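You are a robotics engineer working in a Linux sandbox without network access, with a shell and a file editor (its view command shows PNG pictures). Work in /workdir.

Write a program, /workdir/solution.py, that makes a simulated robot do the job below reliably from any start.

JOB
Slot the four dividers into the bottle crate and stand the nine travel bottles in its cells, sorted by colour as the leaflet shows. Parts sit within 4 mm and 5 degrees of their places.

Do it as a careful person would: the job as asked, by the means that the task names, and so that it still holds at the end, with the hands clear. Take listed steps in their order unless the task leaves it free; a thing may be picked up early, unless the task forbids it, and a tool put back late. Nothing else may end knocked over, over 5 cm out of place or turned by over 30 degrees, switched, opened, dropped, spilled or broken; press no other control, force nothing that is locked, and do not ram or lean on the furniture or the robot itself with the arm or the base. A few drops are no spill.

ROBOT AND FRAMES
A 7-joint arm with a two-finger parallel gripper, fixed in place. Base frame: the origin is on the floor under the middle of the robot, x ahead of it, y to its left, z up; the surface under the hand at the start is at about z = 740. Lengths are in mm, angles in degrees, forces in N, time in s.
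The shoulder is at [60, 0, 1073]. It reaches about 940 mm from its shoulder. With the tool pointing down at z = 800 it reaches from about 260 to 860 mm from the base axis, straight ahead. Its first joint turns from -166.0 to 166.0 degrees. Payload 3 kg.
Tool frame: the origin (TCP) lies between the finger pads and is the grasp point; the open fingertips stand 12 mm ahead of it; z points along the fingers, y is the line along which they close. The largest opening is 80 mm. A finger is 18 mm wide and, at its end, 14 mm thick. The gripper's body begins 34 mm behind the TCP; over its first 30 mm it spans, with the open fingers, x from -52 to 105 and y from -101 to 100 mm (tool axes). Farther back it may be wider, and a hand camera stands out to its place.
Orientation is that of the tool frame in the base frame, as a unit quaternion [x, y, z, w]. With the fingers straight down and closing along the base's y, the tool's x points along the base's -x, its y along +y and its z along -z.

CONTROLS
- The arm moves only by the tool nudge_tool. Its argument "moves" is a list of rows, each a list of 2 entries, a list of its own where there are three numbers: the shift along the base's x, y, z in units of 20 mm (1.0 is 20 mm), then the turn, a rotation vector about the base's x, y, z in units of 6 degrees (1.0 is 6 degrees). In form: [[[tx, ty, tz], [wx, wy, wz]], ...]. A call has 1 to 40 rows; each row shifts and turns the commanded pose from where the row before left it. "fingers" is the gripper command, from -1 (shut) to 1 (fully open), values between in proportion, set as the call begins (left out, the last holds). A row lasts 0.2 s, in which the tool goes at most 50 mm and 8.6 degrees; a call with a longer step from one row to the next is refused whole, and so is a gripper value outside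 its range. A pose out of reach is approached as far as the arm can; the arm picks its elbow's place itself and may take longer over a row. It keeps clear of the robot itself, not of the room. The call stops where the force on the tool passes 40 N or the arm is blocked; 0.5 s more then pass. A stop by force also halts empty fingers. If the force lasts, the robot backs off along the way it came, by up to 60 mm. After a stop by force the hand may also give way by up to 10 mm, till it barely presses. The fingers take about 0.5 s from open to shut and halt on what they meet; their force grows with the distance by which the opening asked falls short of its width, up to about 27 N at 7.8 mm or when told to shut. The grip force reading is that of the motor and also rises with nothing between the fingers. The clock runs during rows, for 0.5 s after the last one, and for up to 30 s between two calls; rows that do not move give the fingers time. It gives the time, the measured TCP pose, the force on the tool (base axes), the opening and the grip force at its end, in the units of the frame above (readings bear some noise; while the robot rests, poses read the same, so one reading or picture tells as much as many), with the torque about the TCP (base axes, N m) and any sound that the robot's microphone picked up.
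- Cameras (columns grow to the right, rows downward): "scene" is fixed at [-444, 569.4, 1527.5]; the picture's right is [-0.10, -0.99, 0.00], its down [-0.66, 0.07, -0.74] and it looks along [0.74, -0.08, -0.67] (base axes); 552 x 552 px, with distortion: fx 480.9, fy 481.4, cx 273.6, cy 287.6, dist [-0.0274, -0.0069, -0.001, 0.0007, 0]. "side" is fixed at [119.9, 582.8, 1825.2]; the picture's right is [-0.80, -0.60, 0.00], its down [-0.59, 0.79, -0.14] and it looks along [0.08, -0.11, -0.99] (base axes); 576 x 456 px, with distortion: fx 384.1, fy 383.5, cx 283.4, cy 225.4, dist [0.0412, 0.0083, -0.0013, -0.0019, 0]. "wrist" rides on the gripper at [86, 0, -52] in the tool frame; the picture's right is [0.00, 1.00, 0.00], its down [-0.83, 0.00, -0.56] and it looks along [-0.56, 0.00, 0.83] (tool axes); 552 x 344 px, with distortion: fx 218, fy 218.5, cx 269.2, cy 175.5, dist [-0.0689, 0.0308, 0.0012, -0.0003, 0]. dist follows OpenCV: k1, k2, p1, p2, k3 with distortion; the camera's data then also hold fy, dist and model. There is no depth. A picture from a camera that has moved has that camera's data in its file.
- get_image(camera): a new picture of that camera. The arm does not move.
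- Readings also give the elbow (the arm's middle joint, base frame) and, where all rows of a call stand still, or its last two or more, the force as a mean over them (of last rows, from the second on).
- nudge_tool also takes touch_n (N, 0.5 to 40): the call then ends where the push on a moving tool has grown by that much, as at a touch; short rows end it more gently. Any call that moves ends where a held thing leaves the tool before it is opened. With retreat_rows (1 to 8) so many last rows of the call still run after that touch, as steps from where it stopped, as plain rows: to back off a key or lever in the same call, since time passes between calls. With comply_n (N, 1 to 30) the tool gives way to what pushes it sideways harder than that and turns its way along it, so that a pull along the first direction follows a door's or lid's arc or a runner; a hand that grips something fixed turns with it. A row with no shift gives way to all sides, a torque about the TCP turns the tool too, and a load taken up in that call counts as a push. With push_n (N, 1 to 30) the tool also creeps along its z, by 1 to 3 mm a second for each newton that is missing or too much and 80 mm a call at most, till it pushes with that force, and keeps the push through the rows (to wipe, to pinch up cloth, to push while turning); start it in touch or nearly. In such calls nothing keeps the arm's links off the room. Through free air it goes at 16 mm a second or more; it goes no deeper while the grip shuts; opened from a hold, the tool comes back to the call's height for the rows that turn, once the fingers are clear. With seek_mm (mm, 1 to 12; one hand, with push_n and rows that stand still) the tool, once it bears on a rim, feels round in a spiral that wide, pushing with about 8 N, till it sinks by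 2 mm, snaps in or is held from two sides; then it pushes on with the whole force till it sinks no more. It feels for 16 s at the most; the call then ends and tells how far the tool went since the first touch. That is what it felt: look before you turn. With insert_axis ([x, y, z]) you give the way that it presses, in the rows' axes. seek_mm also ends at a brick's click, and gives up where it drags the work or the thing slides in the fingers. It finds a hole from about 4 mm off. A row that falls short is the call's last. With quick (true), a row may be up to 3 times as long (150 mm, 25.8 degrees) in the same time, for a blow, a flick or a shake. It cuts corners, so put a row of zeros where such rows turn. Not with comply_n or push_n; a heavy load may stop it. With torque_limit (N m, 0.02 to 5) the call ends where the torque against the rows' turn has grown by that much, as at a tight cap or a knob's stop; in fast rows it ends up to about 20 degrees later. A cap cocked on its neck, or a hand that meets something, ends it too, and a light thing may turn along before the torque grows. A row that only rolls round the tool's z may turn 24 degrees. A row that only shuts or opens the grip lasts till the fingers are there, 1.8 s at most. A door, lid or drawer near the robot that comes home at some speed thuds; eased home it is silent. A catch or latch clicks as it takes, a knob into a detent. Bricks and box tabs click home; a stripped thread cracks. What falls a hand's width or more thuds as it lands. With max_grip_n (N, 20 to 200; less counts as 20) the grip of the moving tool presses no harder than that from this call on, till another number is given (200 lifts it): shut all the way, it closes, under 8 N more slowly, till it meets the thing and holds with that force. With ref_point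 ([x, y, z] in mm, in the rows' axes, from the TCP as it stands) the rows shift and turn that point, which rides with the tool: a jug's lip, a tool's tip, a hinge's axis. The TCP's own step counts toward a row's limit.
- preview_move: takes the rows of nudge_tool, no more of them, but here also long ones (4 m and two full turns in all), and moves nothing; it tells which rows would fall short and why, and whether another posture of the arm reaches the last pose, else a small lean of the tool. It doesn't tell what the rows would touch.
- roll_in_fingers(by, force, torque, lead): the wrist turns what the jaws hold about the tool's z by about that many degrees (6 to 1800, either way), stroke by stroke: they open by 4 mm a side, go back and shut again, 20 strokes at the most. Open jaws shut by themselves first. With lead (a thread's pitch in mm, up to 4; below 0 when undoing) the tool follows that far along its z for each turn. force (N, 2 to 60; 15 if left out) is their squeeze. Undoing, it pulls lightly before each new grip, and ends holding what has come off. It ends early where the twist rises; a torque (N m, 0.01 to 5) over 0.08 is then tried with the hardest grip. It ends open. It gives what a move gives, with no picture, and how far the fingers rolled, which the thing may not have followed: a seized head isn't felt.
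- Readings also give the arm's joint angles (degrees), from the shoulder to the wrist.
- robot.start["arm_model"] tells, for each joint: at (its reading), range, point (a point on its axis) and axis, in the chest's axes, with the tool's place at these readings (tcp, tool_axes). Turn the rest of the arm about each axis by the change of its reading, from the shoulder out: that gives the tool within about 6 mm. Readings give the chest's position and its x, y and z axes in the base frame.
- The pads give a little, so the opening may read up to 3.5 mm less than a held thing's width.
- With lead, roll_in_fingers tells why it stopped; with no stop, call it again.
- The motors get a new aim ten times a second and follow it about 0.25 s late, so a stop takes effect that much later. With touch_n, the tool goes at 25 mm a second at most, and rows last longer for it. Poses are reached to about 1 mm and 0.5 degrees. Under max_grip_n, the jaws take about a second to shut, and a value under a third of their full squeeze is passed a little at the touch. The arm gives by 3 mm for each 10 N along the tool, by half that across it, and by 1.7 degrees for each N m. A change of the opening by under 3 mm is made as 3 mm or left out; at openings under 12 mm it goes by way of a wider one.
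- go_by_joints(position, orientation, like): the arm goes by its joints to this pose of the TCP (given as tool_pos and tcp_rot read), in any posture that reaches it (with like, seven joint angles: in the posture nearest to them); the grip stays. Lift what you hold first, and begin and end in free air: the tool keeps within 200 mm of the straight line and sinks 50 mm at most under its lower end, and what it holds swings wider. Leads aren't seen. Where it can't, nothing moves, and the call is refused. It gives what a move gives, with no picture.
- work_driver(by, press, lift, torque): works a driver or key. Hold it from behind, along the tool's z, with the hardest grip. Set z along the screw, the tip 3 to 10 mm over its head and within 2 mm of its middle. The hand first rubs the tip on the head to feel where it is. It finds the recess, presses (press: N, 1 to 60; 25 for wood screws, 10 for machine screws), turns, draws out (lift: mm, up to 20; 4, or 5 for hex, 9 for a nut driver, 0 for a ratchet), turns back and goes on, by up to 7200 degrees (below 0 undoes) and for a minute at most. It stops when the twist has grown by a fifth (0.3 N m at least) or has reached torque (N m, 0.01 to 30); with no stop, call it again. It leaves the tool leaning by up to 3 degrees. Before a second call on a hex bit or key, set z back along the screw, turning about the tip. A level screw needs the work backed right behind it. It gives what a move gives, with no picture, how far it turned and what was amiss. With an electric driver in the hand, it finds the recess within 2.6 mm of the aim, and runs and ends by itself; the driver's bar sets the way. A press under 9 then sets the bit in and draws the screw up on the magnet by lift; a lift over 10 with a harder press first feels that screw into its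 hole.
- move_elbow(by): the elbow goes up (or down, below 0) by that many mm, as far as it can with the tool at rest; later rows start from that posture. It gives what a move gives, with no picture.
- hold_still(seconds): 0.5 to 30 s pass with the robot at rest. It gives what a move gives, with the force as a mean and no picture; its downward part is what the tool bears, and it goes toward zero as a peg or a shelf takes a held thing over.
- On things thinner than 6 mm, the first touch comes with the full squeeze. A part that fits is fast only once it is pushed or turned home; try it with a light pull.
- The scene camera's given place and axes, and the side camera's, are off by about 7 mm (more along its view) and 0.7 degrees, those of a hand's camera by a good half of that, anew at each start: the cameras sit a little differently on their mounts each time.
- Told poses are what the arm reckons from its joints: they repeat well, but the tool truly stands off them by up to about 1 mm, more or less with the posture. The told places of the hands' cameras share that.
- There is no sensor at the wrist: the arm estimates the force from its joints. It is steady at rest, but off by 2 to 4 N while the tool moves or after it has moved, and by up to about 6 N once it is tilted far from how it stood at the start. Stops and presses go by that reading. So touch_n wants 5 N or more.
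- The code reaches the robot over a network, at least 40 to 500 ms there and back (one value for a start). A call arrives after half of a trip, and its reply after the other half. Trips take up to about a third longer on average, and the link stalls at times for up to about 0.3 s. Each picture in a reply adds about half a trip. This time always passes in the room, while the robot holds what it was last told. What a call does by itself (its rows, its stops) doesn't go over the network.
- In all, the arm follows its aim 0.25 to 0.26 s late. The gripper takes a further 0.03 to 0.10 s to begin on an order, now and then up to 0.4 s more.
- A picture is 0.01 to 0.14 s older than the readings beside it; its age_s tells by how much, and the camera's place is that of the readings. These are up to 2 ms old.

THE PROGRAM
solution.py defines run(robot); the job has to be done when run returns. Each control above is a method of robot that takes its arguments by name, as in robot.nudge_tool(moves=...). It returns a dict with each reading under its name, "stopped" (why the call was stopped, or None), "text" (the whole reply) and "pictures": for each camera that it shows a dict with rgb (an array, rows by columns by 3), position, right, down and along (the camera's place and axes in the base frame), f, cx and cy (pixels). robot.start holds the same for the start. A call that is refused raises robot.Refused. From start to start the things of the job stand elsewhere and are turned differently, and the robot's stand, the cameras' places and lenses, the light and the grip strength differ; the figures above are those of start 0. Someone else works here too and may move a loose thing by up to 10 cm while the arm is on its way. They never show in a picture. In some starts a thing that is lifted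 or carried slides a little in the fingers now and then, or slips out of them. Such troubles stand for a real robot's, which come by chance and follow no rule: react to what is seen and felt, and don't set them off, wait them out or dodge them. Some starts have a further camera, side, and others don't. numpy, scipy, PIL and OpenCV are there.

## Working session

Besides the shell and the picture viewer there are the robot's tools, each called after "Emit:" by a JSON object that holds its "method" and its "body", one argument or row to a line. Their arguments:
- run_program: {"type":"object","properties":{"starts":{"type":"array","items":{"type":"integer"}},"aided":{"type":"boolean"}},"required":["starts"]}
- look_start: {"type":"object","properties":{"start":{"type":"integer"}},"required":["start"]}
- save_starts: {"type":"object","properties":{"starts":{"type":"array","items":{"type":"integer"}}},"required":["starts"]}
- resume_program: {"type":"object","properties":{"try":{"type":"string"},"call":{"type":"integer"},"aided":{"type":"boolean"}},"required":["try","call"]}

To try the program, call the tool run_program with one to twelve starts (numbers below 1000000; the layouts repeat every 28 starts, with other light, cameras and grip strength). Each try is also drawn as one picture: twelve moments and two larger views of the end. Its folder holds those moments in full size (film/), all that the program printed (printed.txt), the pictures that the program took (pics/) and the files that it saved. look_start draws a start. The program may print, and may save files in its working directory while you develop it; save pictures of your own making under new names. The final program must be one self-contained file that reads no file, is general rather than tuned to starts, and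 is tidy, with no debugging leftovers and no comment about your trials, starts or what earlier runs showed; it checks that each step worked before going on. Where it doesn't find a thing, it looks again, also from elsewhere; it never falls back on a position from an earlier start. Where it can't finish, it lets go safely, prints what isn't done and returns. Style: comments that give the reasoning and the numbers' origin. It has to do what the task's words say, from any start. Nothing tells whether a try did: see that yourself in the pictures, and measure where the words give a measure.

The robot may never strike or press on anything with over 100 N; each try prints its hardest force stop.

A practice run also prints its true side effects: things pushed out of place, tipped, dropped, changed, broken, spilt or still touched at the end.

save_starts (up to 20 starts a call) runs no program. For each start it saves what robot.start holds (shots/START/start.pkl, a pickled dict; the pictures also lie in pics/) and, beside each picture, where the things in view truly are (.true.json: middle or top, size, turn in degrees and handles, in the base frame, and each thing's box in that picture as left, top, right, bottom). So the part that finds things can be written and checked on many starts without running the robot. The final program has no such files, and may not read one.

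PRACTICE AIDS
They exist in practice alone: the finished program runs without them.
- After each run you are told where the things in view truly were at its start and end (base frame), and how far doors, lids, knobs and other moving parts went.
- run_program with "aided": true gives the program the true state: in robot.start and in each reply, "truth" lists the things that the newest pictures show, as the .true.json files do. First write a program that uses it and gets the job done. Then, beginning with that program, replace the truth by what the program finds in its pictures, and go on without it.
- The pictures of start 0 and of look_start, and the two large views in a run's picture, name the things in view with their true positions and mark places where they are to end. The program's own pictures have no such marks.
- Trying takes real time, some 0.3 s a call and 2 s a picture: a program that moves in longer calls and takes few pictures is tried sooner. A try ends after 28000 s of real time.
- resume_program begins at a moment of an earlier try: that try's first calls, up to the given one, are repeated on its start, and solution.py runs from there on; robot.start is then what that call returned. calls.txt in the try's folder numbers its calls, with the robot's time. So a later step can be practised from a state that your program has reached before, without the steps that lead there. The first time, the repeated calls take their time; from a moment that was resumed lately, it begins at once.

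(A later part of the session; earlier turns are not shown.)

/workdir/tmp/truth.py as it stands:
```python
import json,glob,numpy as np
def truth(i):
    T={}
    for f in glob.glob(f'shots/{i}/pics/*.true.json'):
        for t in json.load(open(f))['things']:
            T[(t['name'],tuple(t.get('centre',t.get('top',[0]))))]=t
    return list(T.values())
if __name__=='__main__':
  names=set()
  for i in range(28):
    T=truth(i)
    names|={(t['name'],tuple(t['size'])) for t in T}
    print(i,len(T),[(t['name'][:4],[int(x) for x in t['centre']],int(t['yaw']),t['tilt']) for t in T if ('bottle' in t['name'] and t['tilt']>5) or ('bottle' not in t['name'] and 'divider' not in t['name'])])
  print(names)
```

View /workdir/tmp/sc18.png

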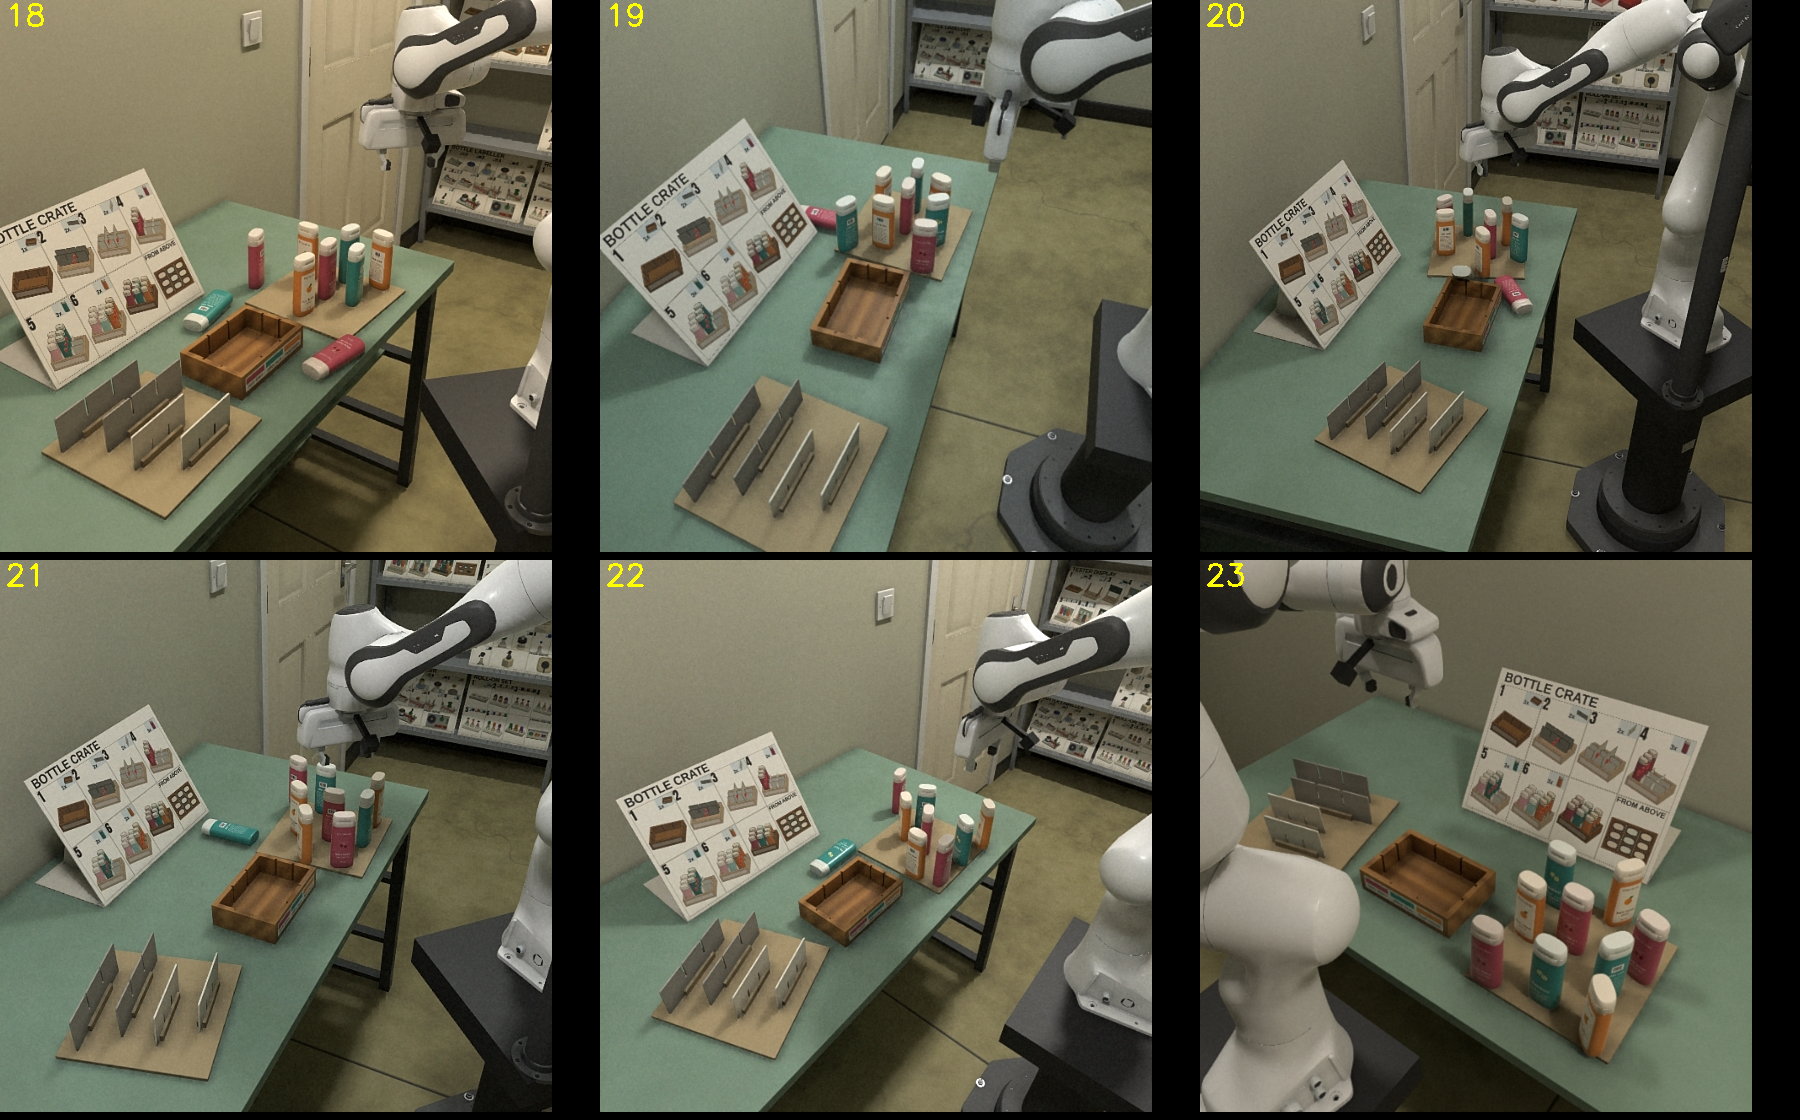

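```bash
cd /workdir; python3 -c "
import cv2
im=cv2.imread('shots/15/pics/000_scene.png')[100:345,230:520]
cv2.imwrite('tmp/a.png',cv2.resize(im,None,fx=4,fy=4,interpolation=cv2.INTER_CUBIC))
"
python3 - <<'E'
import sys; sys.path.insert(0,'/workdir/tmp')
import os; os.chdir('/workdir')
from truth import truth
for i in range(28):
    T=truth(i)
    print(i,[(t['name'][:4],[int(x) for x in t['centre']],int(t['yaw']),t['tilt']) for t in T if 'crate' in t['name'] or 'divider' in t['name']])
print([t for t in truth(7) if 'crate' in t['name'] or 'leaf' in t['name']])
E
```

```text
0 [('long', [94, 830, 783], -34, 0), ('shor', [23, 725, 783], -34, 3), ('long', [92, 756, 783], -34, 0), ('shor', [21, 652, 783], -34, 3)]
1 [('long', [232, 697, 783], -36, 0), ('shor', [158, 594, 783], -36, 3), ('long', [228, 623, 783], -36, 0), ('shor', [154, 520, 783], -36, 3), ('bott', [357, 385, 767], -45, 0)]
2 [('long', [670, -85, 783], -166, 0), ('shor', [639, 38, 783], -166, 3), ('long', [616, -34, 783], -166, 0), ('shor', [585, 88, 783], -166, 3), ('bott', [350, -251, 767], -135, 0)]
3 [('long', [193, 841, 783], -69, 0), ('shor', [75, 796, 783], -69, 3), ('long', [150, 781, 783], -69, 0), ('shor', [32, 736, 783], -69, 3)]
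4 [('long', [127, 677, 783], -46, 0), ('shor', [36, 589, 783], -46, 3), ('long', [110, 606, 783], -46, 0), ('shor', [19, 518, 783], -46, 3), ('bott', [286, 385, 767], -45, 0)]
5 [('long', [142, 797, 783], -28, 0), ('shor', [83, 685, 783], -28, 3), ('long', [149, 724, 783], -28, 0), ('shor', [90, 612, 783], -28, 3), ('bott', [322, 491, 767], -45, 0)]
6 [('long', [807, 59, 783], -118, 0), ('shor', [695, 118, 783], -118, 3), ('long', [733, 53, 783], -118, 0), ('shor', [621, 112, 783], -118, 3), ('bott', [456, -145, 767], -135, 0)]
7 [('long', [590, 450, 783], -97, 0), ('shor', [464, 466, 783], -97, 3), ('long', [523, 418, 783], -97, 0), ('shor', [398, 433, 783], -97, 3), ('bott', [475, 70, 767], -90, 0)]
8 [('long', [553, 597, 783], -79, 0), ('shor', [429, 574, 783], -79, 3), ('long', [500, 546, 783], -79, 0), ('shor', [375, 523, 783], -79, 3), ('bott', [425, 220, 767], -90, 0)]
9 [('long', [91, 827, 783], -36, 0), ('shor', [17, 724, 783], -36, 3), ('long', [87, 754, 783], -36, 0), ('shor', [14, 651, 783], -36, 3), ('bott', [251, 491, 767], -45, 0)]
10 [('long', [130, 708, 783], -44, 0), ('shor', [43, 617, 783], -44, 3), ('long', [116, 636, 783], -44, 0), ('shor', [29, 544, 783], -44, 3)]
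11 [('long', [818, -79, 783], -148, 0), ('shor', [751, 28, 783], -148, 3), ('long', [751, -48, 783], -148, 0), ('shor', [684, 60, 783], -148, 3), ('bott', [491, -251, 767], -135, 0)]
12 [('long', [506, 527, 783], -84, 0), ('shor', [381, 513, 783], -84, 3), ('long', [449, 481, 783], -84, 0), ('shor', [323, 467, 783], -84, 3), ('bott', [425, 220, 767], -90, 0)]
13 [('long', [211, 797, 783], -40, 0), ('shor', [131, 700, 783], -40, 3), ('long', [203, 724, 783], -40, 0), ('shor', [122, 626, 783], -40, 3), ('bott', [357, 456, 767], -45, 0)]
14 [('long', [294, 743, 783], -47, 0), ('shor', [202, 656, 783], -47, 3), ('long', [276, 671, 783], -47, 0), ('shor', [184, 585, 783], -47, 3), ('bott', [428, 456, 767], -45, 0)]
15 [('long', [555, 482, 783], -88, 0), ('shor', [429, 476, 783], -88, 3), ('long', [495, 439, 783], -88, 0), ('shor', [369, 433, 783], -88, 3), ('bott', [425, 170, 767], -90, 0)]
16 [('long', [72, 816, 783], -28, 0), ('shor', [14, 704, 783], -28, 3), ('long', [79, 743, 783], -28, 0), ('shor', [21, 630, 783], -28, 3), ('bott', [286, 456, 767], -45, 0)]
17 [('long', [580, 533, 783], -93, 0), ('shor', [454, 539, 783], -93, 3), ('long', [517, 496, 783], -93, 0), ('shor', [390, 502, 783], -93, 3), ('bott', [475, 170, 767], -90, 0)]
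18 [('long', [153, 788, 783], -43, 0), ('shor', [67, 695, 783], -43, 3), ('long', [140, 715, 783], -43, 0), ('shor', [54, 623, 783], -43, 3)]
19 [('long', [737, 417, 783], -96, 0), ('shor', [612, 430, 783], -96, 3), ('long', [672, 383, 783], -96, 0), ('shor', [546, 396, 783], -96, 3), ('bott', [625, 70, 767], -90, 0)]
20 [('long', [123, 795, 783], -60, 0), ('shor', [13, 732, 783], -60, 3), ('long', [89, 729, 783], -60, 0), ('shor', [-21, 667, 783], -60, 3), ('bott', [286, 457, 767], -45, 0)]
21 [('long', [182, 823, 783], -29, 0), ('shor', [119, 713, 783], -29, 3), ('long', [186, 749, 783], -29, 0), ('shor', [124, 639, 783], -29, 3), ('bott', [357, 456, 767], -45, 0)]
22 [('long', [684, 511, 783], -69, 0), ('shor', [566, 465, 783], -69, 3), ('long', [641, 452, 783], -69, 0), ('shor', [523, 406, 783], -69, 3), ('bott', [575, 170, 767], -90, 0)]
23 [('long', [527, 427, 783], -77, 0), ('shor', [404, 398, 783], -77, 3), ('long', [476, 374, 783], -77, 0), ('shor', [353, 345, 783], -77, 3), ('bott', [425, 70, 767], -90, 0)]
24 [('long', [591, 503, 783], -105, 0), ('shor', [468, 536, 783], -105, 3), ('long', [520, 480, 783], -105, 0), ('shor', [398, 513, 783], -105, 3), ('bott', [475, 220, 767], -90, 0)]
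25 [('long', [159, 849, 783], -22, 0), ('shor', [111, 732, 783], -22, 3), ('long', [172, 776, 783], -22, 0), ('shor', [125, 659, 783], -22, 3)]
26 [('long', [183, 816, 783], -17, 0), ('shor', [147, 695, 783], -17, 3), ('long', [203, 745, 783], -17, 0), ('shor', [167, 624, 783], -17, 3), ('bott', [357, 456, 767], -45, 0)]
27 [('long', [647, 614, 783], -83, 0), ('shor', [522, 599, 783], -83, 3), ('long', [591, 567, 783], -83, 0), ('shor', [465, 552, 783], -83, 3), ('bott', [525, 220, 767], -90, 0)]
[{'name': 'bottle crate', 'centre': [475.0, 70.0, 767.0], 'size': [202.0, 139.0, 54.0], 'yaw': -90.0, 'tilt': 0, 'foot_top_z': [740.0, 794.0], 'box': [158, 273, 253, 346]}, {'name': 'leaflet', 'centre': [844.0, 36.0, 873.0], 'size': [420.0, 193.0, 265.0], 'yaw': -88.0, 'tilt': 0, 'foot_top_z': [740.0, 1005.0], 'box': [230, 154, 386, 300]}]
```

View /workdir/tmp/a.png

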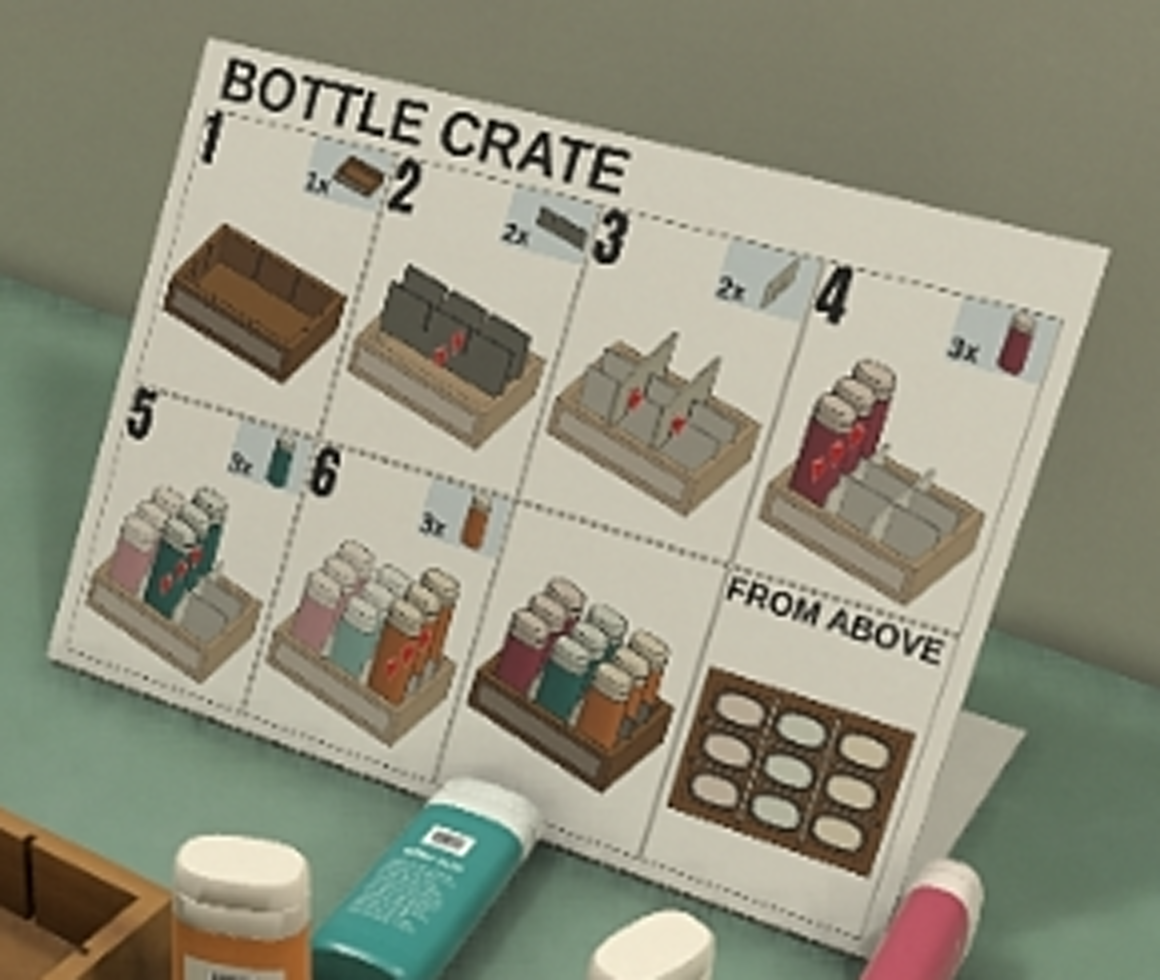

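```bash
cd /workdir; cat > solution.py <<'E'
import numpy as np, pickle, time, os
from scipy.spatial.transform import Rotation as Rot
def down(yaw, tilt=0):
    return Rot.from_euler('z',yaw,degrees=True)*Rot.from_quat([0,1,0,0])*Rot.from_euler('y',tilt,degrees=True)
def run(robot):
    print(os.getcwd(), os.path.exists('/workdir/tmp/truth.py'), os.cpu_count())
    log=[]
    st={'r':robot.start}
    def go(p,R,fingers=None):
        r=st['r']; p0=np.array(r['tool_pos']); R0=Rot.from_quat(r['tcp_rot'])
        d=np.array(p)-p0; w=(R*R0.inv()).as_rotvec(degrees=True)
        n=int(max(np.linalg.norm(d)/40,np.linalg.norm(w)/8,1))+1
        rows=[[list(d/n/20),list(w/n/6)]]*n
        t=time.time()
        kw={} if fingers is None else {'fingers':fingers}
        r=robot.nudge_tool(moves=rows,**kw); st['r']=r
        print('go',np.round(p,1),r['tool_pos'],np.round((Rot.from_quat(r['tcp_rot'])*R.inv()).as_rotvec(degrees=True),2),r['stopped'],r['t'],r['wrist_force'],r['joint angles'],list(r.get('pictures',{})),round(time.time()-t,2))
        return r
    def pic(cam='wrist'):
        t=time.time()
        r=robot.get_image(camera=cam); log.append(r); print('pic',len(log)-1,round(time.time()-t,2),r.get('t'),r.get('tool_pos'))
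        return r
    r=go([459,118,1080],down(0)); print(r['text']); print(r.keys())
    r=pic(); print(r['text']); print(r.keys())
    c=np.array([425,220,794.])
    go([425,220,1000],down(0)); pic()
    go([400,220,900],down(0)); pic()
    go([400,220,850],down(0,15)); pic()
    go([425,220,900],down(0)); 
    go([425,200,900],down(90)); pic()
    go([425,190,870],down(90,20)); pic()
    go([425,220,960],down(90)); pic()
    go([420,400,950],down(96)); pic()
    go([449,420,900],down(96)); pic()
    go([400,500,900],down(6)); pic()
    go([300,480,880],down(6)); pic()
    go([425,220,1000],down(0)); 
    go([420,0,1000],down(0)); pic()
    go([420,-80,950],down(0)); pic()
    go([420,-80,1050],down(0,20)); pic()
    go([500,220,1050],down(0)); 
    go([620,260,980],down(10,-20)); pic()
    pic('scene'); pic('side')
    pickle.dump(log,open('log.pkl','wb'))
E
```

```text
(no output)
```

Emit:
{"method": "run_program", "body": {
  "starts": [12],
  "aided": true
}}

```text
start 12: the program ran to its end; ended at 30 s after 35 calls; force stops 0; side effects: none; picture: runs/004_start12/film.png
truly, at the start (base frame, mm): long divider middle [506.0, 527.0, 783.0], turned -84.0 degrees; short divider middle [381.0, 513.0, 783.0], turned -84.0 degrees; long divider middle [449.0, 481.0, 783.0], turned -84.0 degrees; short divider middle [323.0, 467.0, 783.0], turned -84.0 degrees; pink travel bottle middle [362.0, -84.0, 814.0], turned -89.0 degrees; pink travel bottle middle [296.0, 42.0, 814.0], turned 140.0 degrees; pink travel bottle middle [581.0, -146.0, 806.0], turned 112.0 degrees; teal travel bottle middle [522.0, 47.0, 814.0], turned 161.0 degrees; teal travel bottle middle [454.0, -136.0, 814.0], turned -124.0 degrees; teal travel bottle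 middle [309.0, -76.0, 814.0], turned -92.0 degrees; orange travel bottle middle [309.0, -164.0, 814.0], turned -92.0 degrees; orange travel bottle middle [515.0, -33.0, 814.0], turned 119.0 degrees; orange travel bottle middle [389.0, 40.0, 814.0], turned -75.0 degrees; bottle crate middle [425.0, 220.0, 767.0], turned -90.0 degrees; parts board middle [401.0, -77.0, 744.0], turned -90.0 degrees; leaflet middle [789.0, 287.0, 873.0], turned -80.0 degrees
truly, at the end (base frame, mm): long divider middle [506.0, 527.0, 783.0], turned -84.0 degrees; short divider middle [381.0, 513.0, 783.0], turned -84.0 degrees; long divider middle [449.0, 481.0, 783.0], turned -84.0 degrees; short divider middle [323.0, 467.0, 783.0], turned -84.0 degrees; pink travel bottle middle [362.0, -84.0, 814.0], turned -89.0 degrees; pink travel bottle middle [296.0, 42.0, 814.0], turned 140.0 degrees; pink travel bottle middle [581.0, -146.0, 806.0], turned 112.0 degrees; teal travel bottle middle [522.0, 47.0, 814.0], turned 161.0 degrees; teal travel bottle middle [454.0, -136.0, 814.0], turned -124.0 degrees; teal travel bottle middle [309.0, -76.0, 814.0], turned -92.0 degrees; orange travel bottle middle [309.0, -164.0, 814.0], turned -92.0 degrees; orange travel bottle middle [515.0, -33.0, 814.0], turned 119.0 degrees; orange travel bottle middle [389.0, 40.0, 814.0], turned -75.0 degrees; leaflet middle [789.0, 287.0, 873.0], turned -80.0 degrees; bottle crate middle [425.0, 220.0, 767.0], turned -90.0 degrees; parts board middle [414.0, 497.0, 751.0], turned -84.0 degrees
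.2, 900.4] [ 0.34 -0.11 -0.11] None 3.7 [0.3, -1.4, 1.3] [22.2, -5.9, 11.1, 155.3, 2.6, 30.3, 31.0] [] 0.29
pic 2 0.52 None None
go [400 220 850] [399.9, 220.1, 850.1] [0.13 0.06 0.1 ] None 4.8 [-1.6, -0.4, -0.4] [21.3, 7.0, 9.4, 146.4, 10.2, 40.2, 22.1] [] 0.25
pic 3 0.6 None None
go [425 220 900] [425.4, 220.2, 899.8] [0.11 0.23 0.  ] None 5.8 [-0.4, 0.5, 1.4] [22.0, -2.5, 9.1, 151.1, 1.1, 31.5, 30.2] [] 0.29
go [425 200 900] [425.5, 199.7, 899.7] [ 0.32 -0.32 -0.08] None 8.9 [0.4, 0.5, 0.8] [24.0, -4.1, 4.7, 153.4, 0.9, 30.3, -62.0] [] 0.89
pic 4 0.53 None None
go [425 190 870] [424.9, 189.6, 869.7] [-0.04  0.19  0.13] None 10.2 [-1.7, 0.3, 1.7] [24.6, 4.5, 7.4, 146.0, -25.6, 43.7, -37.3] [] 0.31
pic 5 0.52 None None
go [425 220 960] [424.6, 219.9, 960.2] [-0.16  0.   -0.16] None 11.5 [-0.5, -0.9, -0.5] [25.6, -11.0, 5.6, 149.2, 1.5, 41.8, -59.8] [] 0.31
pic 6 0.73 None None
go [420 400 950] [420.2, 400.4, 950.5] [-0.33  0.14  0.  ] None 13.2 [0.6, -1.5, 1.0] [33.4, 8.1, 14.8, 127.9, -3.0, 44.7, -45.8] [] 0.35
pic 7 0.45 None None
go [449 420 900] [448.9, 420.1, 900.0] [ 0.25 -0.07  0.  ] None 14.2 [-0.1, 0.1, 1.0] [33.7, 18.2, 13.6, 122.5, -6.5, 39.7, -44.4] [] 0.3
pic 8 0.46 None None
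go [400 500 900] [400.6, 500.3, 900.0] [ 0.01 -0.23 -0.27] None 17.3 [-1.6, -1.2, 1.9] [55.3, 22.3, 0.5, 115.2, -0.5, 42.4, 50.4] [] 0.6
pic 9 0.89 None None
go [300 480 880] [298.5, 479.1, 879.2] [-0.11 -0.12  0.42] None 18.6 [0.9, -0.3, 1.9] [60.2, 15.2, 3.2, 130.4, -1.8, 34.5, 58.5] [] 0.32
pic 10 0.54 None None
go [ 425  220 1000] [426.1, 220.0, 1001.0] [0.23 0.11 0.  ] None 21.0 [-0.5, 0.2, -0.6] [44.0, -15.8, -13.1, 146.7, -4.3, 48.7, 34.2] [] 0.53
go [ 420    0 1000] [419.5, -0.1, 999.2] [ 0.11  0.   -0.23] None 22.8 [0.0, 1.1, -0.1] [27.3, -31.3, -28.3, 157.6, -18.1, 51.9, 14.2] [] 0.4
pic 11 0.88 None None
go [420 -80 950] [420.1, -79.6, 950.2] [0.   0.11 0.23] None 24.0 [0.0, 0.1, 0.3] [22.3, -24.1, -37.8, 159.0, -21.7, 42.7, 3.1] [] 0.29
pic 12 0.58 None None
go [ 420  -80 1050] [420.6, -79.3, 1049.8] [-0.11 -0.19  0.02] None 25.3 [-0.3, -0.1, -0.6] [26.9, -21.8, -34.8, 138.1, -13.8, 80.6, 0.9] [] 0.29
pic 13 0.52 None None
go [ 500  220 1050] [499.7, 218.7, 1050.3] [-0.23  0.11 -0.11] None 28.3 [-0.7, 0.0, 1.5] [39.7, -8.3, -12.9, 131.1, -2.4, 57.3, 28.4] [] 0.61
go [620 260 980] [620.2, 259.8, 980.2] [ 0.  -0.  -0.1] None 29.9 [-1.0, 0.9, 1.4] [41.3, 11.5, -16.2, 125.2, -5.3, 24.5, 20.4] [] 0.7
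pic 14 0.48 None None
pic 15 0.7 None None
pic 16 0.5 None None
```

```bash
cd /workdir; ls runs/004_start12 runs/004_start12/pics | head -30; head -50 runs/004_start12/printed.txt | cut -c1-400; head -5 runs/004_start12/calls.txt | cut -c1-200
```

```text
runs/004_start12:
calls.txt
film
film.png
log.pkl
pics
printed.txt
solution.py

runs/004_start12/pics:
000_scene.json
000_scene.png
000_side.json
000_side.png
000_wrist.json
000_wrist.png
002_wrist.json
002_wrist.png
004_wrist.json
004_wrist.png
006_wrist.json
006_wrist.png
008_wrist.json
008_wrist.png
012_wrist.json
012_wrist.png
014_wrist.json
014_wrist.png
017_wrist.json
017_wrist.png
/workdir/runs/004_start12 True 2
go [ 459  118 1080] [458.6, 118.1, 1080.1] [-0.11  0.    0.  ] None 1.0 [0.0, 0.9, 0.0] [16.6, -23.4, 0.0, 141.5, -0.1, 61.9, 16.6] [] 0.27
t: 1.0
tool_pos: [458.6, 118.1, 1080.1]
tcp_rot: [0.0, 1.0, -0.001, 0.0]
wrist_force: [0.0, 0.9, 0.0]
ft_torque: [-0.05, -0.04, -0.16]
finger_gap: 79.9
grasp_force: 0.0
joint angles: [16.6, -23.4, 0.0, 141.5, -0.1, 61.9, 16.6]
elbow: [11.9, -14.2, 1396.1]
joints allow a turn about the tool's z of: [110.0, -270.0]
chest position: [-0.0, -0.1, 1072.9]
chest axes: [[1.0, 0.0, 0.0], [0.0, 1.0, 0.0], [0.0, 0.0, 1.0]]
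dict_keys(['stopped', 'text', 't', 'tool_pos', 'tcp_rot', 'wrist_force', 'ft_torque', 'finger_gap', 'grasp_force', 'joint angles', 'elbow', "joints allow a turn about the tool's z of", 'chest position', 'chest axes', 'truth', 'pictures'])
pic 0 0.55 None None
taken
dict_keys(['stopped', 'text', 'taken', 'truth', 'pictures'])
go [ 425  220 1000] [425.0, 219.7, 999.9] [-0.23  0.    0.  ] None 2.4 [-0.8, -0.4, 2.2] [21.9, -15.5, 9.2, 146.8, 3.0, 48.7, 28.8] [] 0.31
pic 1 0.57 None None
go [400 220 900] [400.2, 220.2, 900.4] [ 0.34 -0.11 -0.11] None 3.7 [0.3, -1.4, 1.3] [22.2, -5.9, 11.1, 155.3, 2.6, 30.3, 31.0] [] 0.29
pic 2 0.52 None None
go [400 220 850] [399.9, 220.1, 850.1] [0.13 0.06 0.1 ] None 4.8 [-1.6, -0.4, -0.4] [21.3, 7.0, 9.4, 146.4, 10.2, 40.2, 22.1] [] 0.25
pic 3 0.6 None None
go [425 220 900] [425.4, 220.2, 899.8] [0.11 0.23 0.  ] None 5.8 [-0.4, 0.5, 1.4] [22.0, -2.5, 9.1, 151.1, 1.1, 31.5, 30.2] [] 0.29
go [425 200 900] [425.5, 199.7, 899.7] [ 0.32 -0.32 -0.08] None 8.9 [0.4, 0.5, 0.8] [24.0, -4.1, 4.7, 153.4, 0.9, 30.3, -62.0] [] 0.89
pic 4 0.53 None None
go [425 190 870] [424.9, 189.6, 869.7] [-0.04  0.19  0.13] None 10.2 [-1.7, 0.3, 1.7] [24.6, 4.5, 7.4, 146.0, -25.6, 43.7, -37.3] [] 0.31
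pic 5 0.52 None None
go [425 220 960] [424.6, 219.9, 960.2] [-0.16  0.   -0.16] None 11.5 [-0.5, -0.9, -0.5] [25.6, -11.0, 5.6, 149.2, 1.5, 41.8, -59.8] [] 0.31
pic 6 0.73 None None
go [420 400 950] [420.2, 400.4, 950.5] [-0.33  0.14  0.  ] None 13.2 [0.6, -1.5, 1.0] [33.4, 8.1, 14.8, 127.9, -3.0, 44.7, -45.8] [] 0.35
pic 7 0.45 None None
go [449 420 900] [448.9, 420.1, 900.0] [ 0.25 -0.07  0.  ] None 14.2 [-0.1, 0.1, 1.0] [33.7, 18.2, 13.6, 122.5, -6.5, 39.7, -44.4] [] 0.3
pic 8 0.46 None None
go [400 500 900] [400.6, 500.3, 900.0] [ 0.01 -0.23 -0.27] None 17.3 [-1.6, -1.2, 1.9] [55.3, 22.3, 0.5, 115.2, -0.5, 42.4, 50.4] [] 0.6
pic 9 0.89 None None
go [300 480 880] [298.5, 479.1, 879.2] [-0.11 -0.12  0.42] None 18.6 [0.9, -0.3, 1.9] [60.2, 15.2, 3.2, 130.4, -1.8, 34.5, 58.5] [] 0.32
pic 10 0.54 None None
go [ 425  220 1000] [426.1, 220.0, 1001.0] [0.23 0.11 0.  ] None 21.0 [-0.5, 0.2, -0.6] [44.0, -15.8, -13.1, 146.7, -4.3, 48.7, 34.2] [] 0.53
go [ 420    0 1000] [419.5, -0.1, 999.2] [ 0.11  0.   -0.23] None 22.8 [0.0, 1.1, -0.1] [27.3, -31.3, -28.3, 157.6, -18.1, 51.9, 14.2] [] 0.4
pic 11 0.88 None None
go [420 -80 950] [420.1, -79.6, 950.2] [0.   0.11 0.23] None 24.0 [0.0, 0.1, 0.3] [22.3, -24.1, -37.8, 159.0, -21.7, 42.7, 3.1] [] 0.29
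pic 12 0.58 None None
go [ 420  -80 1050] [420.6, -79.3, 1049.8] [-0.11 -0.19  0.02] None 25.3 [-0.3, -0.1, -0.6] [26.9, -21.8, -34.8, 138.1, -13.8, 80.6, 0.9] [] 0.29
pic 13 0.52 None None
go [ 500  220 1050] [499.7, 218.7, 1050.3] [-0.23  0.11 -0.11] None 28.3 [-0.7, 0.0, 1.5] [39.7, -8.3, -12.9, 131.1, -2.4, 57.3, 28.4] [] 0.61
go [620 260 980] [620.2, 259.8, 980.2] [ 0.  -0.  -0.1] None 29.9 [-1.0, 0.9, 1.4] [41.3, 11.5, -16.2, 125.2, -5.3, 24.5, 20.4] [] 0.7
pic 14 0.48 None None
pic 15 0.7 None None
1 1.0 s nudge_tool
2 1.0 s get_image
3 2.4 s nudge_tool
4 2.5 s get_image
5 3.7 s nudge_tool
```

```bash
cd /workdir; cat > tmp/mont.py <<'E'
import sys,pickle,cv2,numpy as np
def mont(ims,cols,scale,out,labels=None):
    H=max(i.shape[0] for i in ims);W=max(i.shape[1] for i in ims)
    o=[]
    for k,i in enumerate(ims):
        b=np.zeros((H,W,3),np.uint8);b[:i.shape[0],:i.shape[1]]=i
        b=cv2.resize(b,None,fx=scale,fy=scale,interpolation=cv2.INTER_CUBIC if scale>1 else cv2.INTER_AREA)
        cv2.putText(b,str(labels[k] if labels else k),(4,20),0,.7,(0,255,255),2);o.append(b)
    while len(o)%cols:o.append(o[0]*0)
    cv2.imwrite(out,np.vstack([np.hstack(o[k:k+cols]) for k in range(0,len(o),cols)]))
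if __name__=='__main__':
    log=pickle.load(open(sys.argv[1],'rb'))
    ids=list(map(int,sys.argv[2].split(',')))
    mont([list(log[i]['pictures'].values())[0]['rgb'][:,:,::-1] for i in ids],int(sys.argv[3]),float(sys.argv[4]),'tmp/a.png',ids)
E
python3 tmp/mont.py runs/004_start12/log.pkl 1,2,3,4,5,6,7,8,9,10,11,12 3 1.15; python3 -c "
import pickle
l=pickle.load(open('runs/004_start12/log.pkl','rb'))
for r in l[:4]:
  p=r['pictures']['wrist']; print({k:v for k,v in p.items() if k!='rgb'}, r['taken'])"
```

```text
{'position': array([ 371.9,  117.4, 1132.2]), 'right': array([-1.0e-04,  1.0e+00, -3.3e-03]), 'down': array([0.8275, 0.0019, 0.5615]), 'along': array([ 0.5615, -0.0027, -0.8275]), 'f': 218.0, 'cx': 269.2, 'cy': 175.5, 'fy': 218.5, 'dist': array([-0.0689,  0.0308,  0.0012, -0.0003,  0.    ]), 'model': 'radial', 'age_s': 0.025} 
{'position': array([ 338.3,  218.9, 1051.8]), 'right': array([-2.0e-04,  1.0e+00, -4.5e-03]), 'down': array([0.8273, 0.0028, 0.5618]), 'along': array([ 0.5618, -0.0036, -0.8273]), 'f': 218.0, 'cx': 269.2, 'cy': 175.5, 'fy': 218.5, 'dist': array([-0.0689,  0.0308,  0.0012, -0.0003,  0.    ]), 'model': 'radial', 'age_s': 0.048} 
{'position': array([313.6, 219. , 952.1]), 'right': array([9.e-04, 1.e+00, 4.e-03]), 'down': array([ 0.8259, -0.0029,  0.5638]), 'along': array([ 0.5638,  0.0028, -0.8259]), 'f': 218.0, 'cx': 269.2, 'cy': 175.5, 'fy': 218.5, 'dist': array([-0.0689,  0.0308,  0.0012, -0.0003,  0.    ]), 'model': 'radial', 'age_s': 0.047} 
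{'position': array([329.8, 219. , 922.7]), 'right': array([-1.e-03,  1.e+00, -2.e-04]), 'down': array([0.945 , 0.0011, 0.3271]), 'along': array([ 3.271e-01,  2.000e-04, -9.450e-01]), 'f': 218.0, 'cx': 269.2, 'cy': 175.5, 'fy': 218.5, 'dist': array([-0.0689,  0.0308,  0.0012, -0.0003,  0.    ]), 'model': 'radial', 'age_s': 0.022} 
```

View /workdir/tmp/a.png

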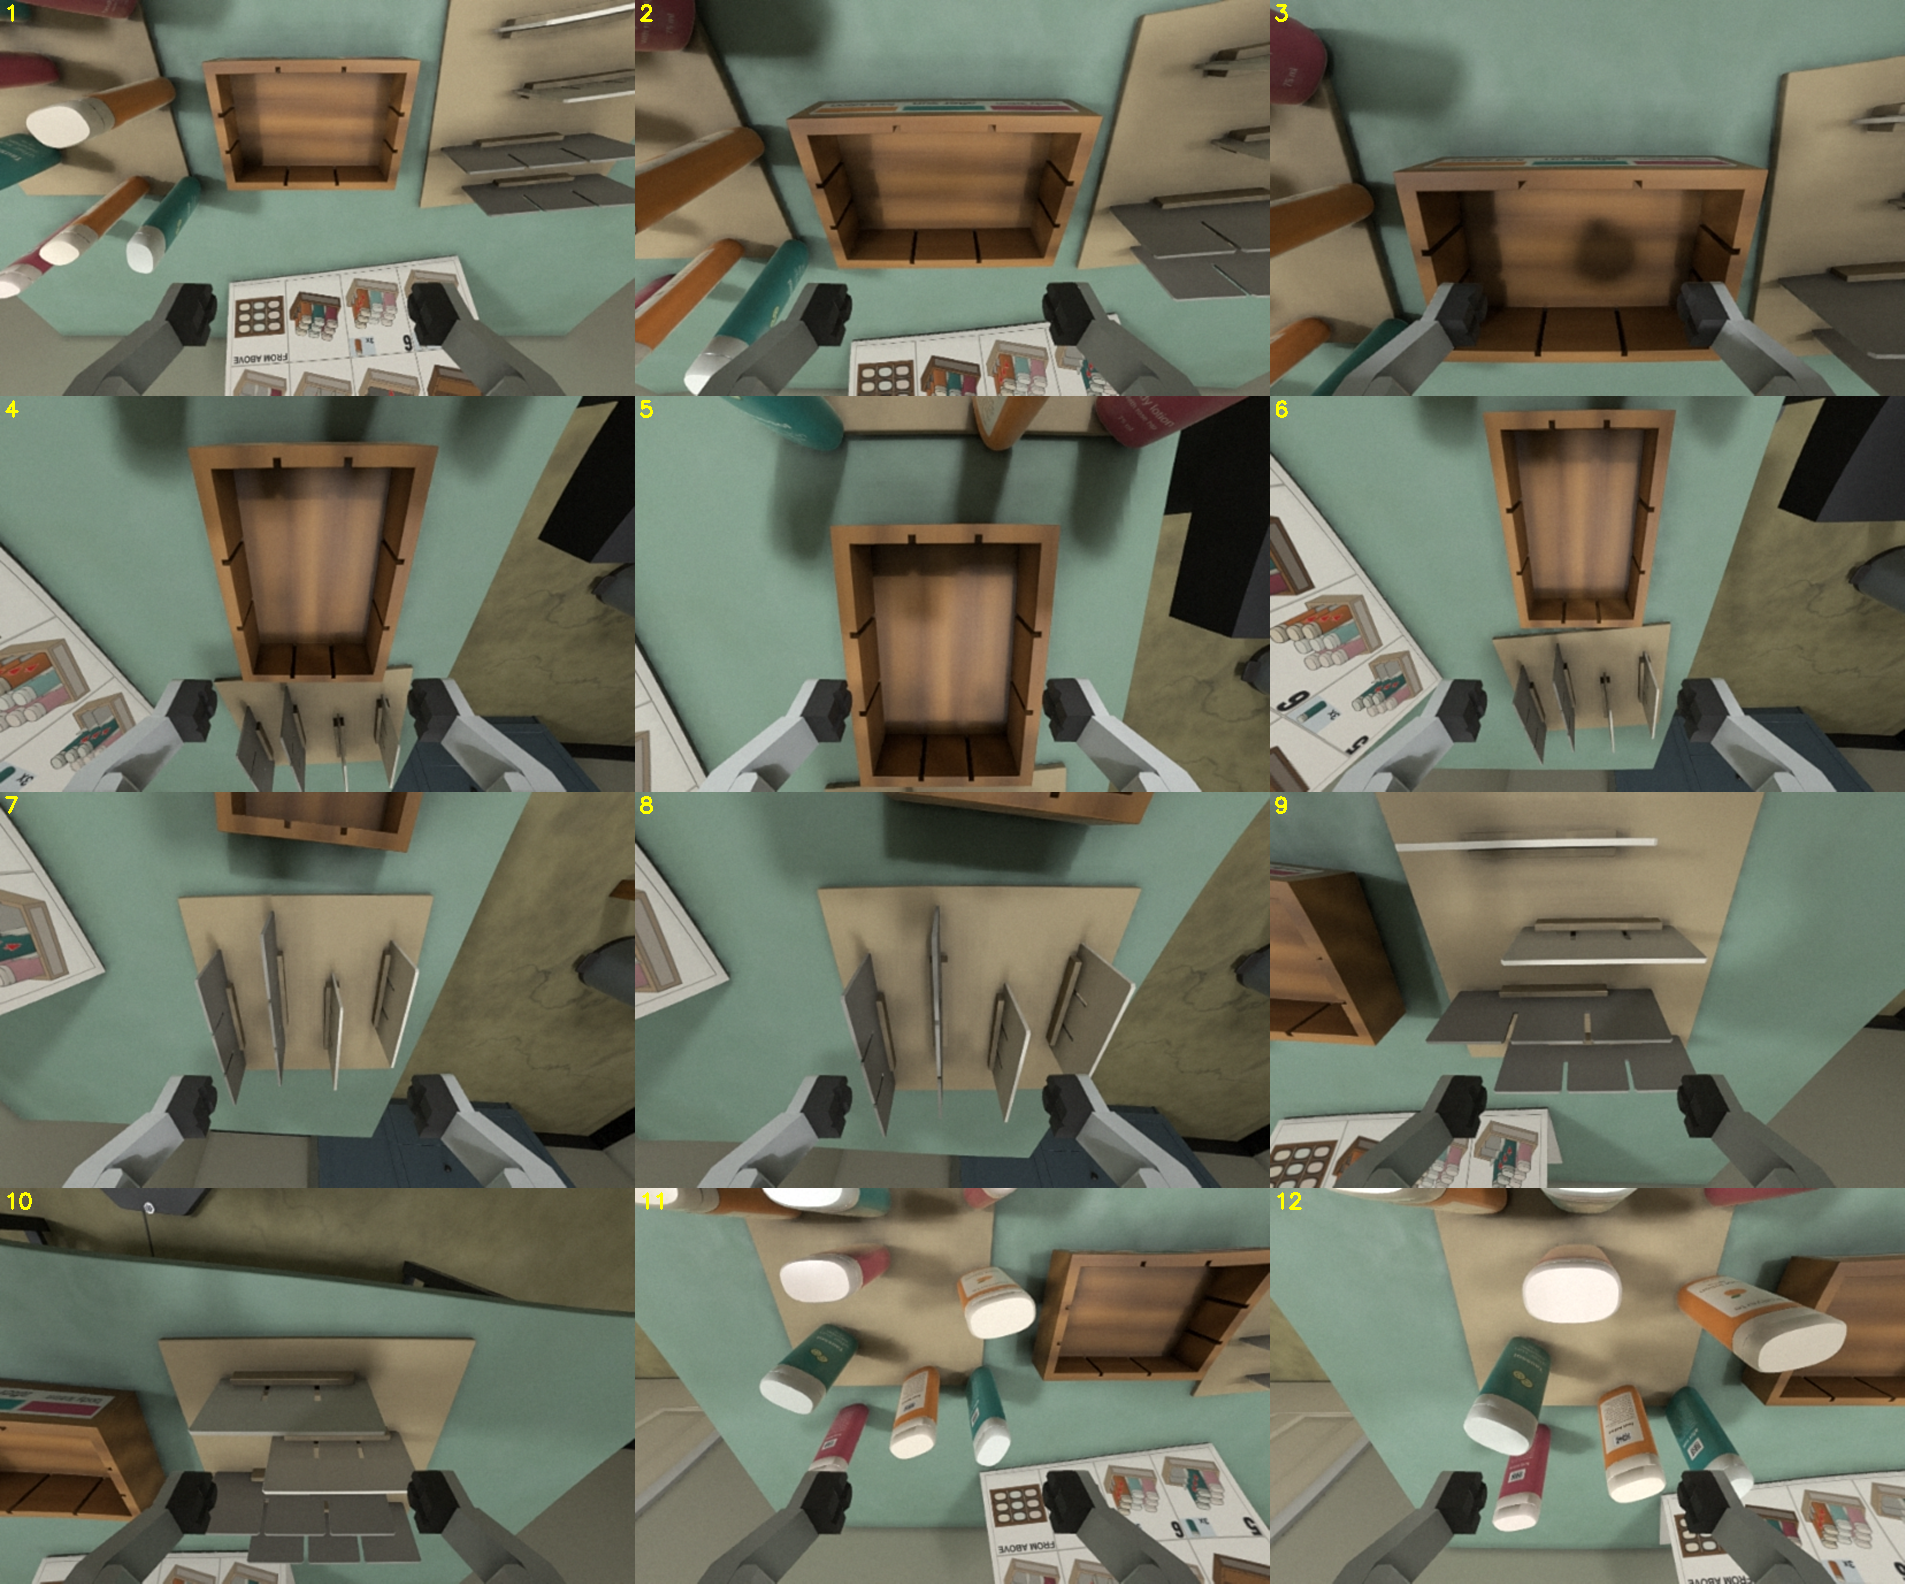

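```bash
cd /workdir; cat > tmp/crop.py <<'E'
import sys,pickle,cv2,numpy as np
log=pickle.load(open(sys.argv[1],'rb'))
o=[]
for a in sys.argv[3:]:
    i,x,y,w,h=map(int,a.split(','))
    im=list(log[i]['pictures'].values())[0]['rgb'][y:y+h,x:x+w,::-1]
    s=float(sys.argv[2]); o.append(cv2.resize(im,None,fx=s,fy=s,interpolation=cv2.INTER_CUBIC))
W=max(i.shape[1] for i in o)
cv2.imwrite('tmp/a.png',np.vstack([np.pad(i,((0,4),(0,W-i.shape[1]),(0,0))) for i in o]))
E
python3 tmp/crop.py runs/004_start12/log.pkl 4.5 3,100,125,350,60 5,150,100,250,50 9,90,30,350,240
```

```text
(no output)
```

View /workdir/tmp/a.png

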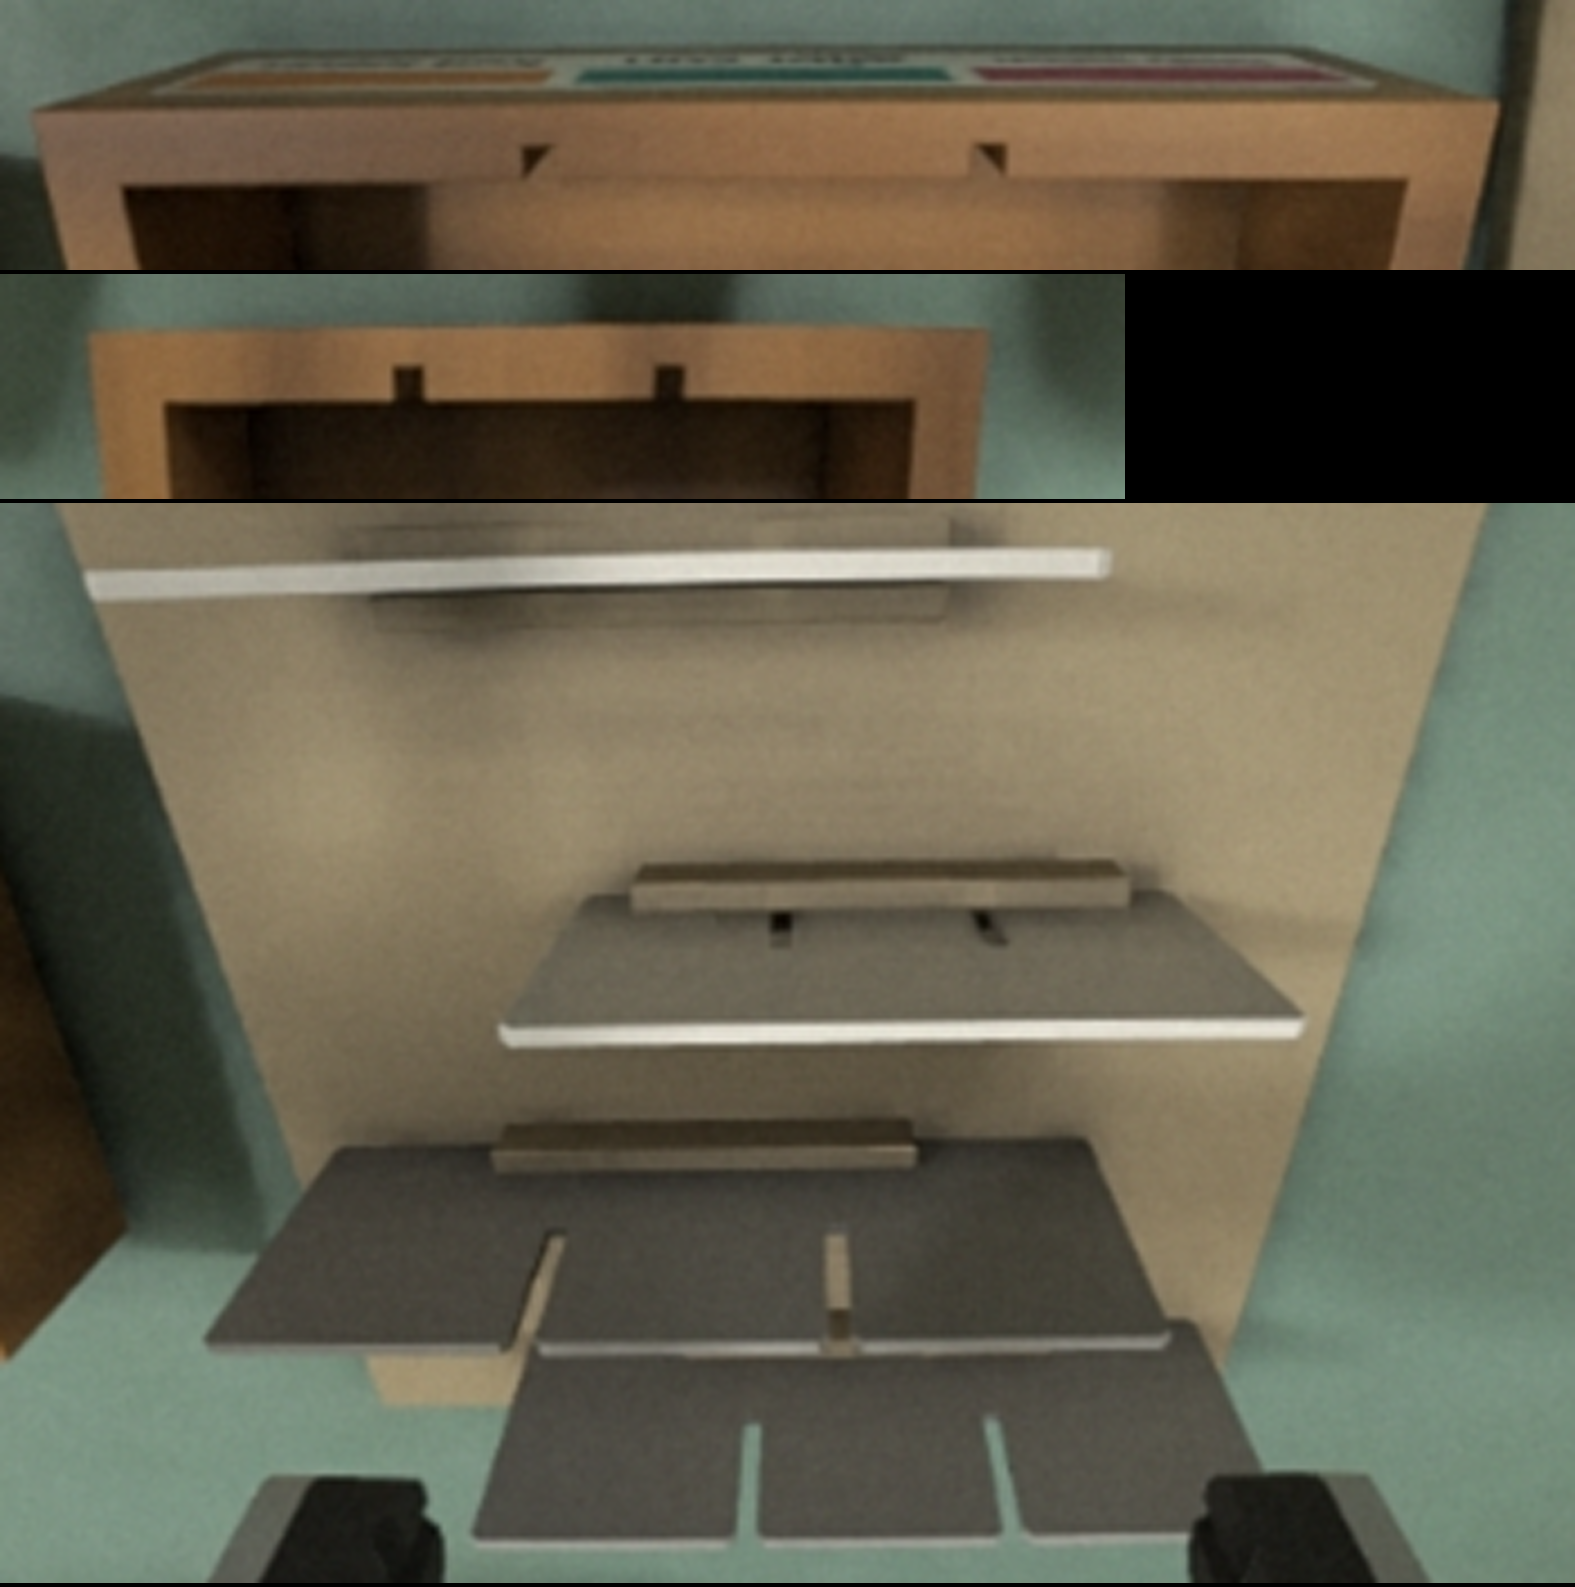

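```bash
cd /workdir; python3 -c "
import cv2,numpy as np
o=[]
for s,x,y in [(1,110,105),(13,160,115),(16,80,90),(10,300,0),(23,120,0),(9,50,20)]:
    im=cv2.imread(f'shots/{s}/pics/000_scene.png')[y:y+160,x:x+140]
    o.append(cv2.resize(im,None,fx=3.2,fy=3.2,interpolation=cv2.INTER_CUBIC))
cv2.imwrite('tmp/a.png',np.vstack([np.hstack(o[:3]),np.hstack(o[3:])]))
"
```

```text
(no output)
```

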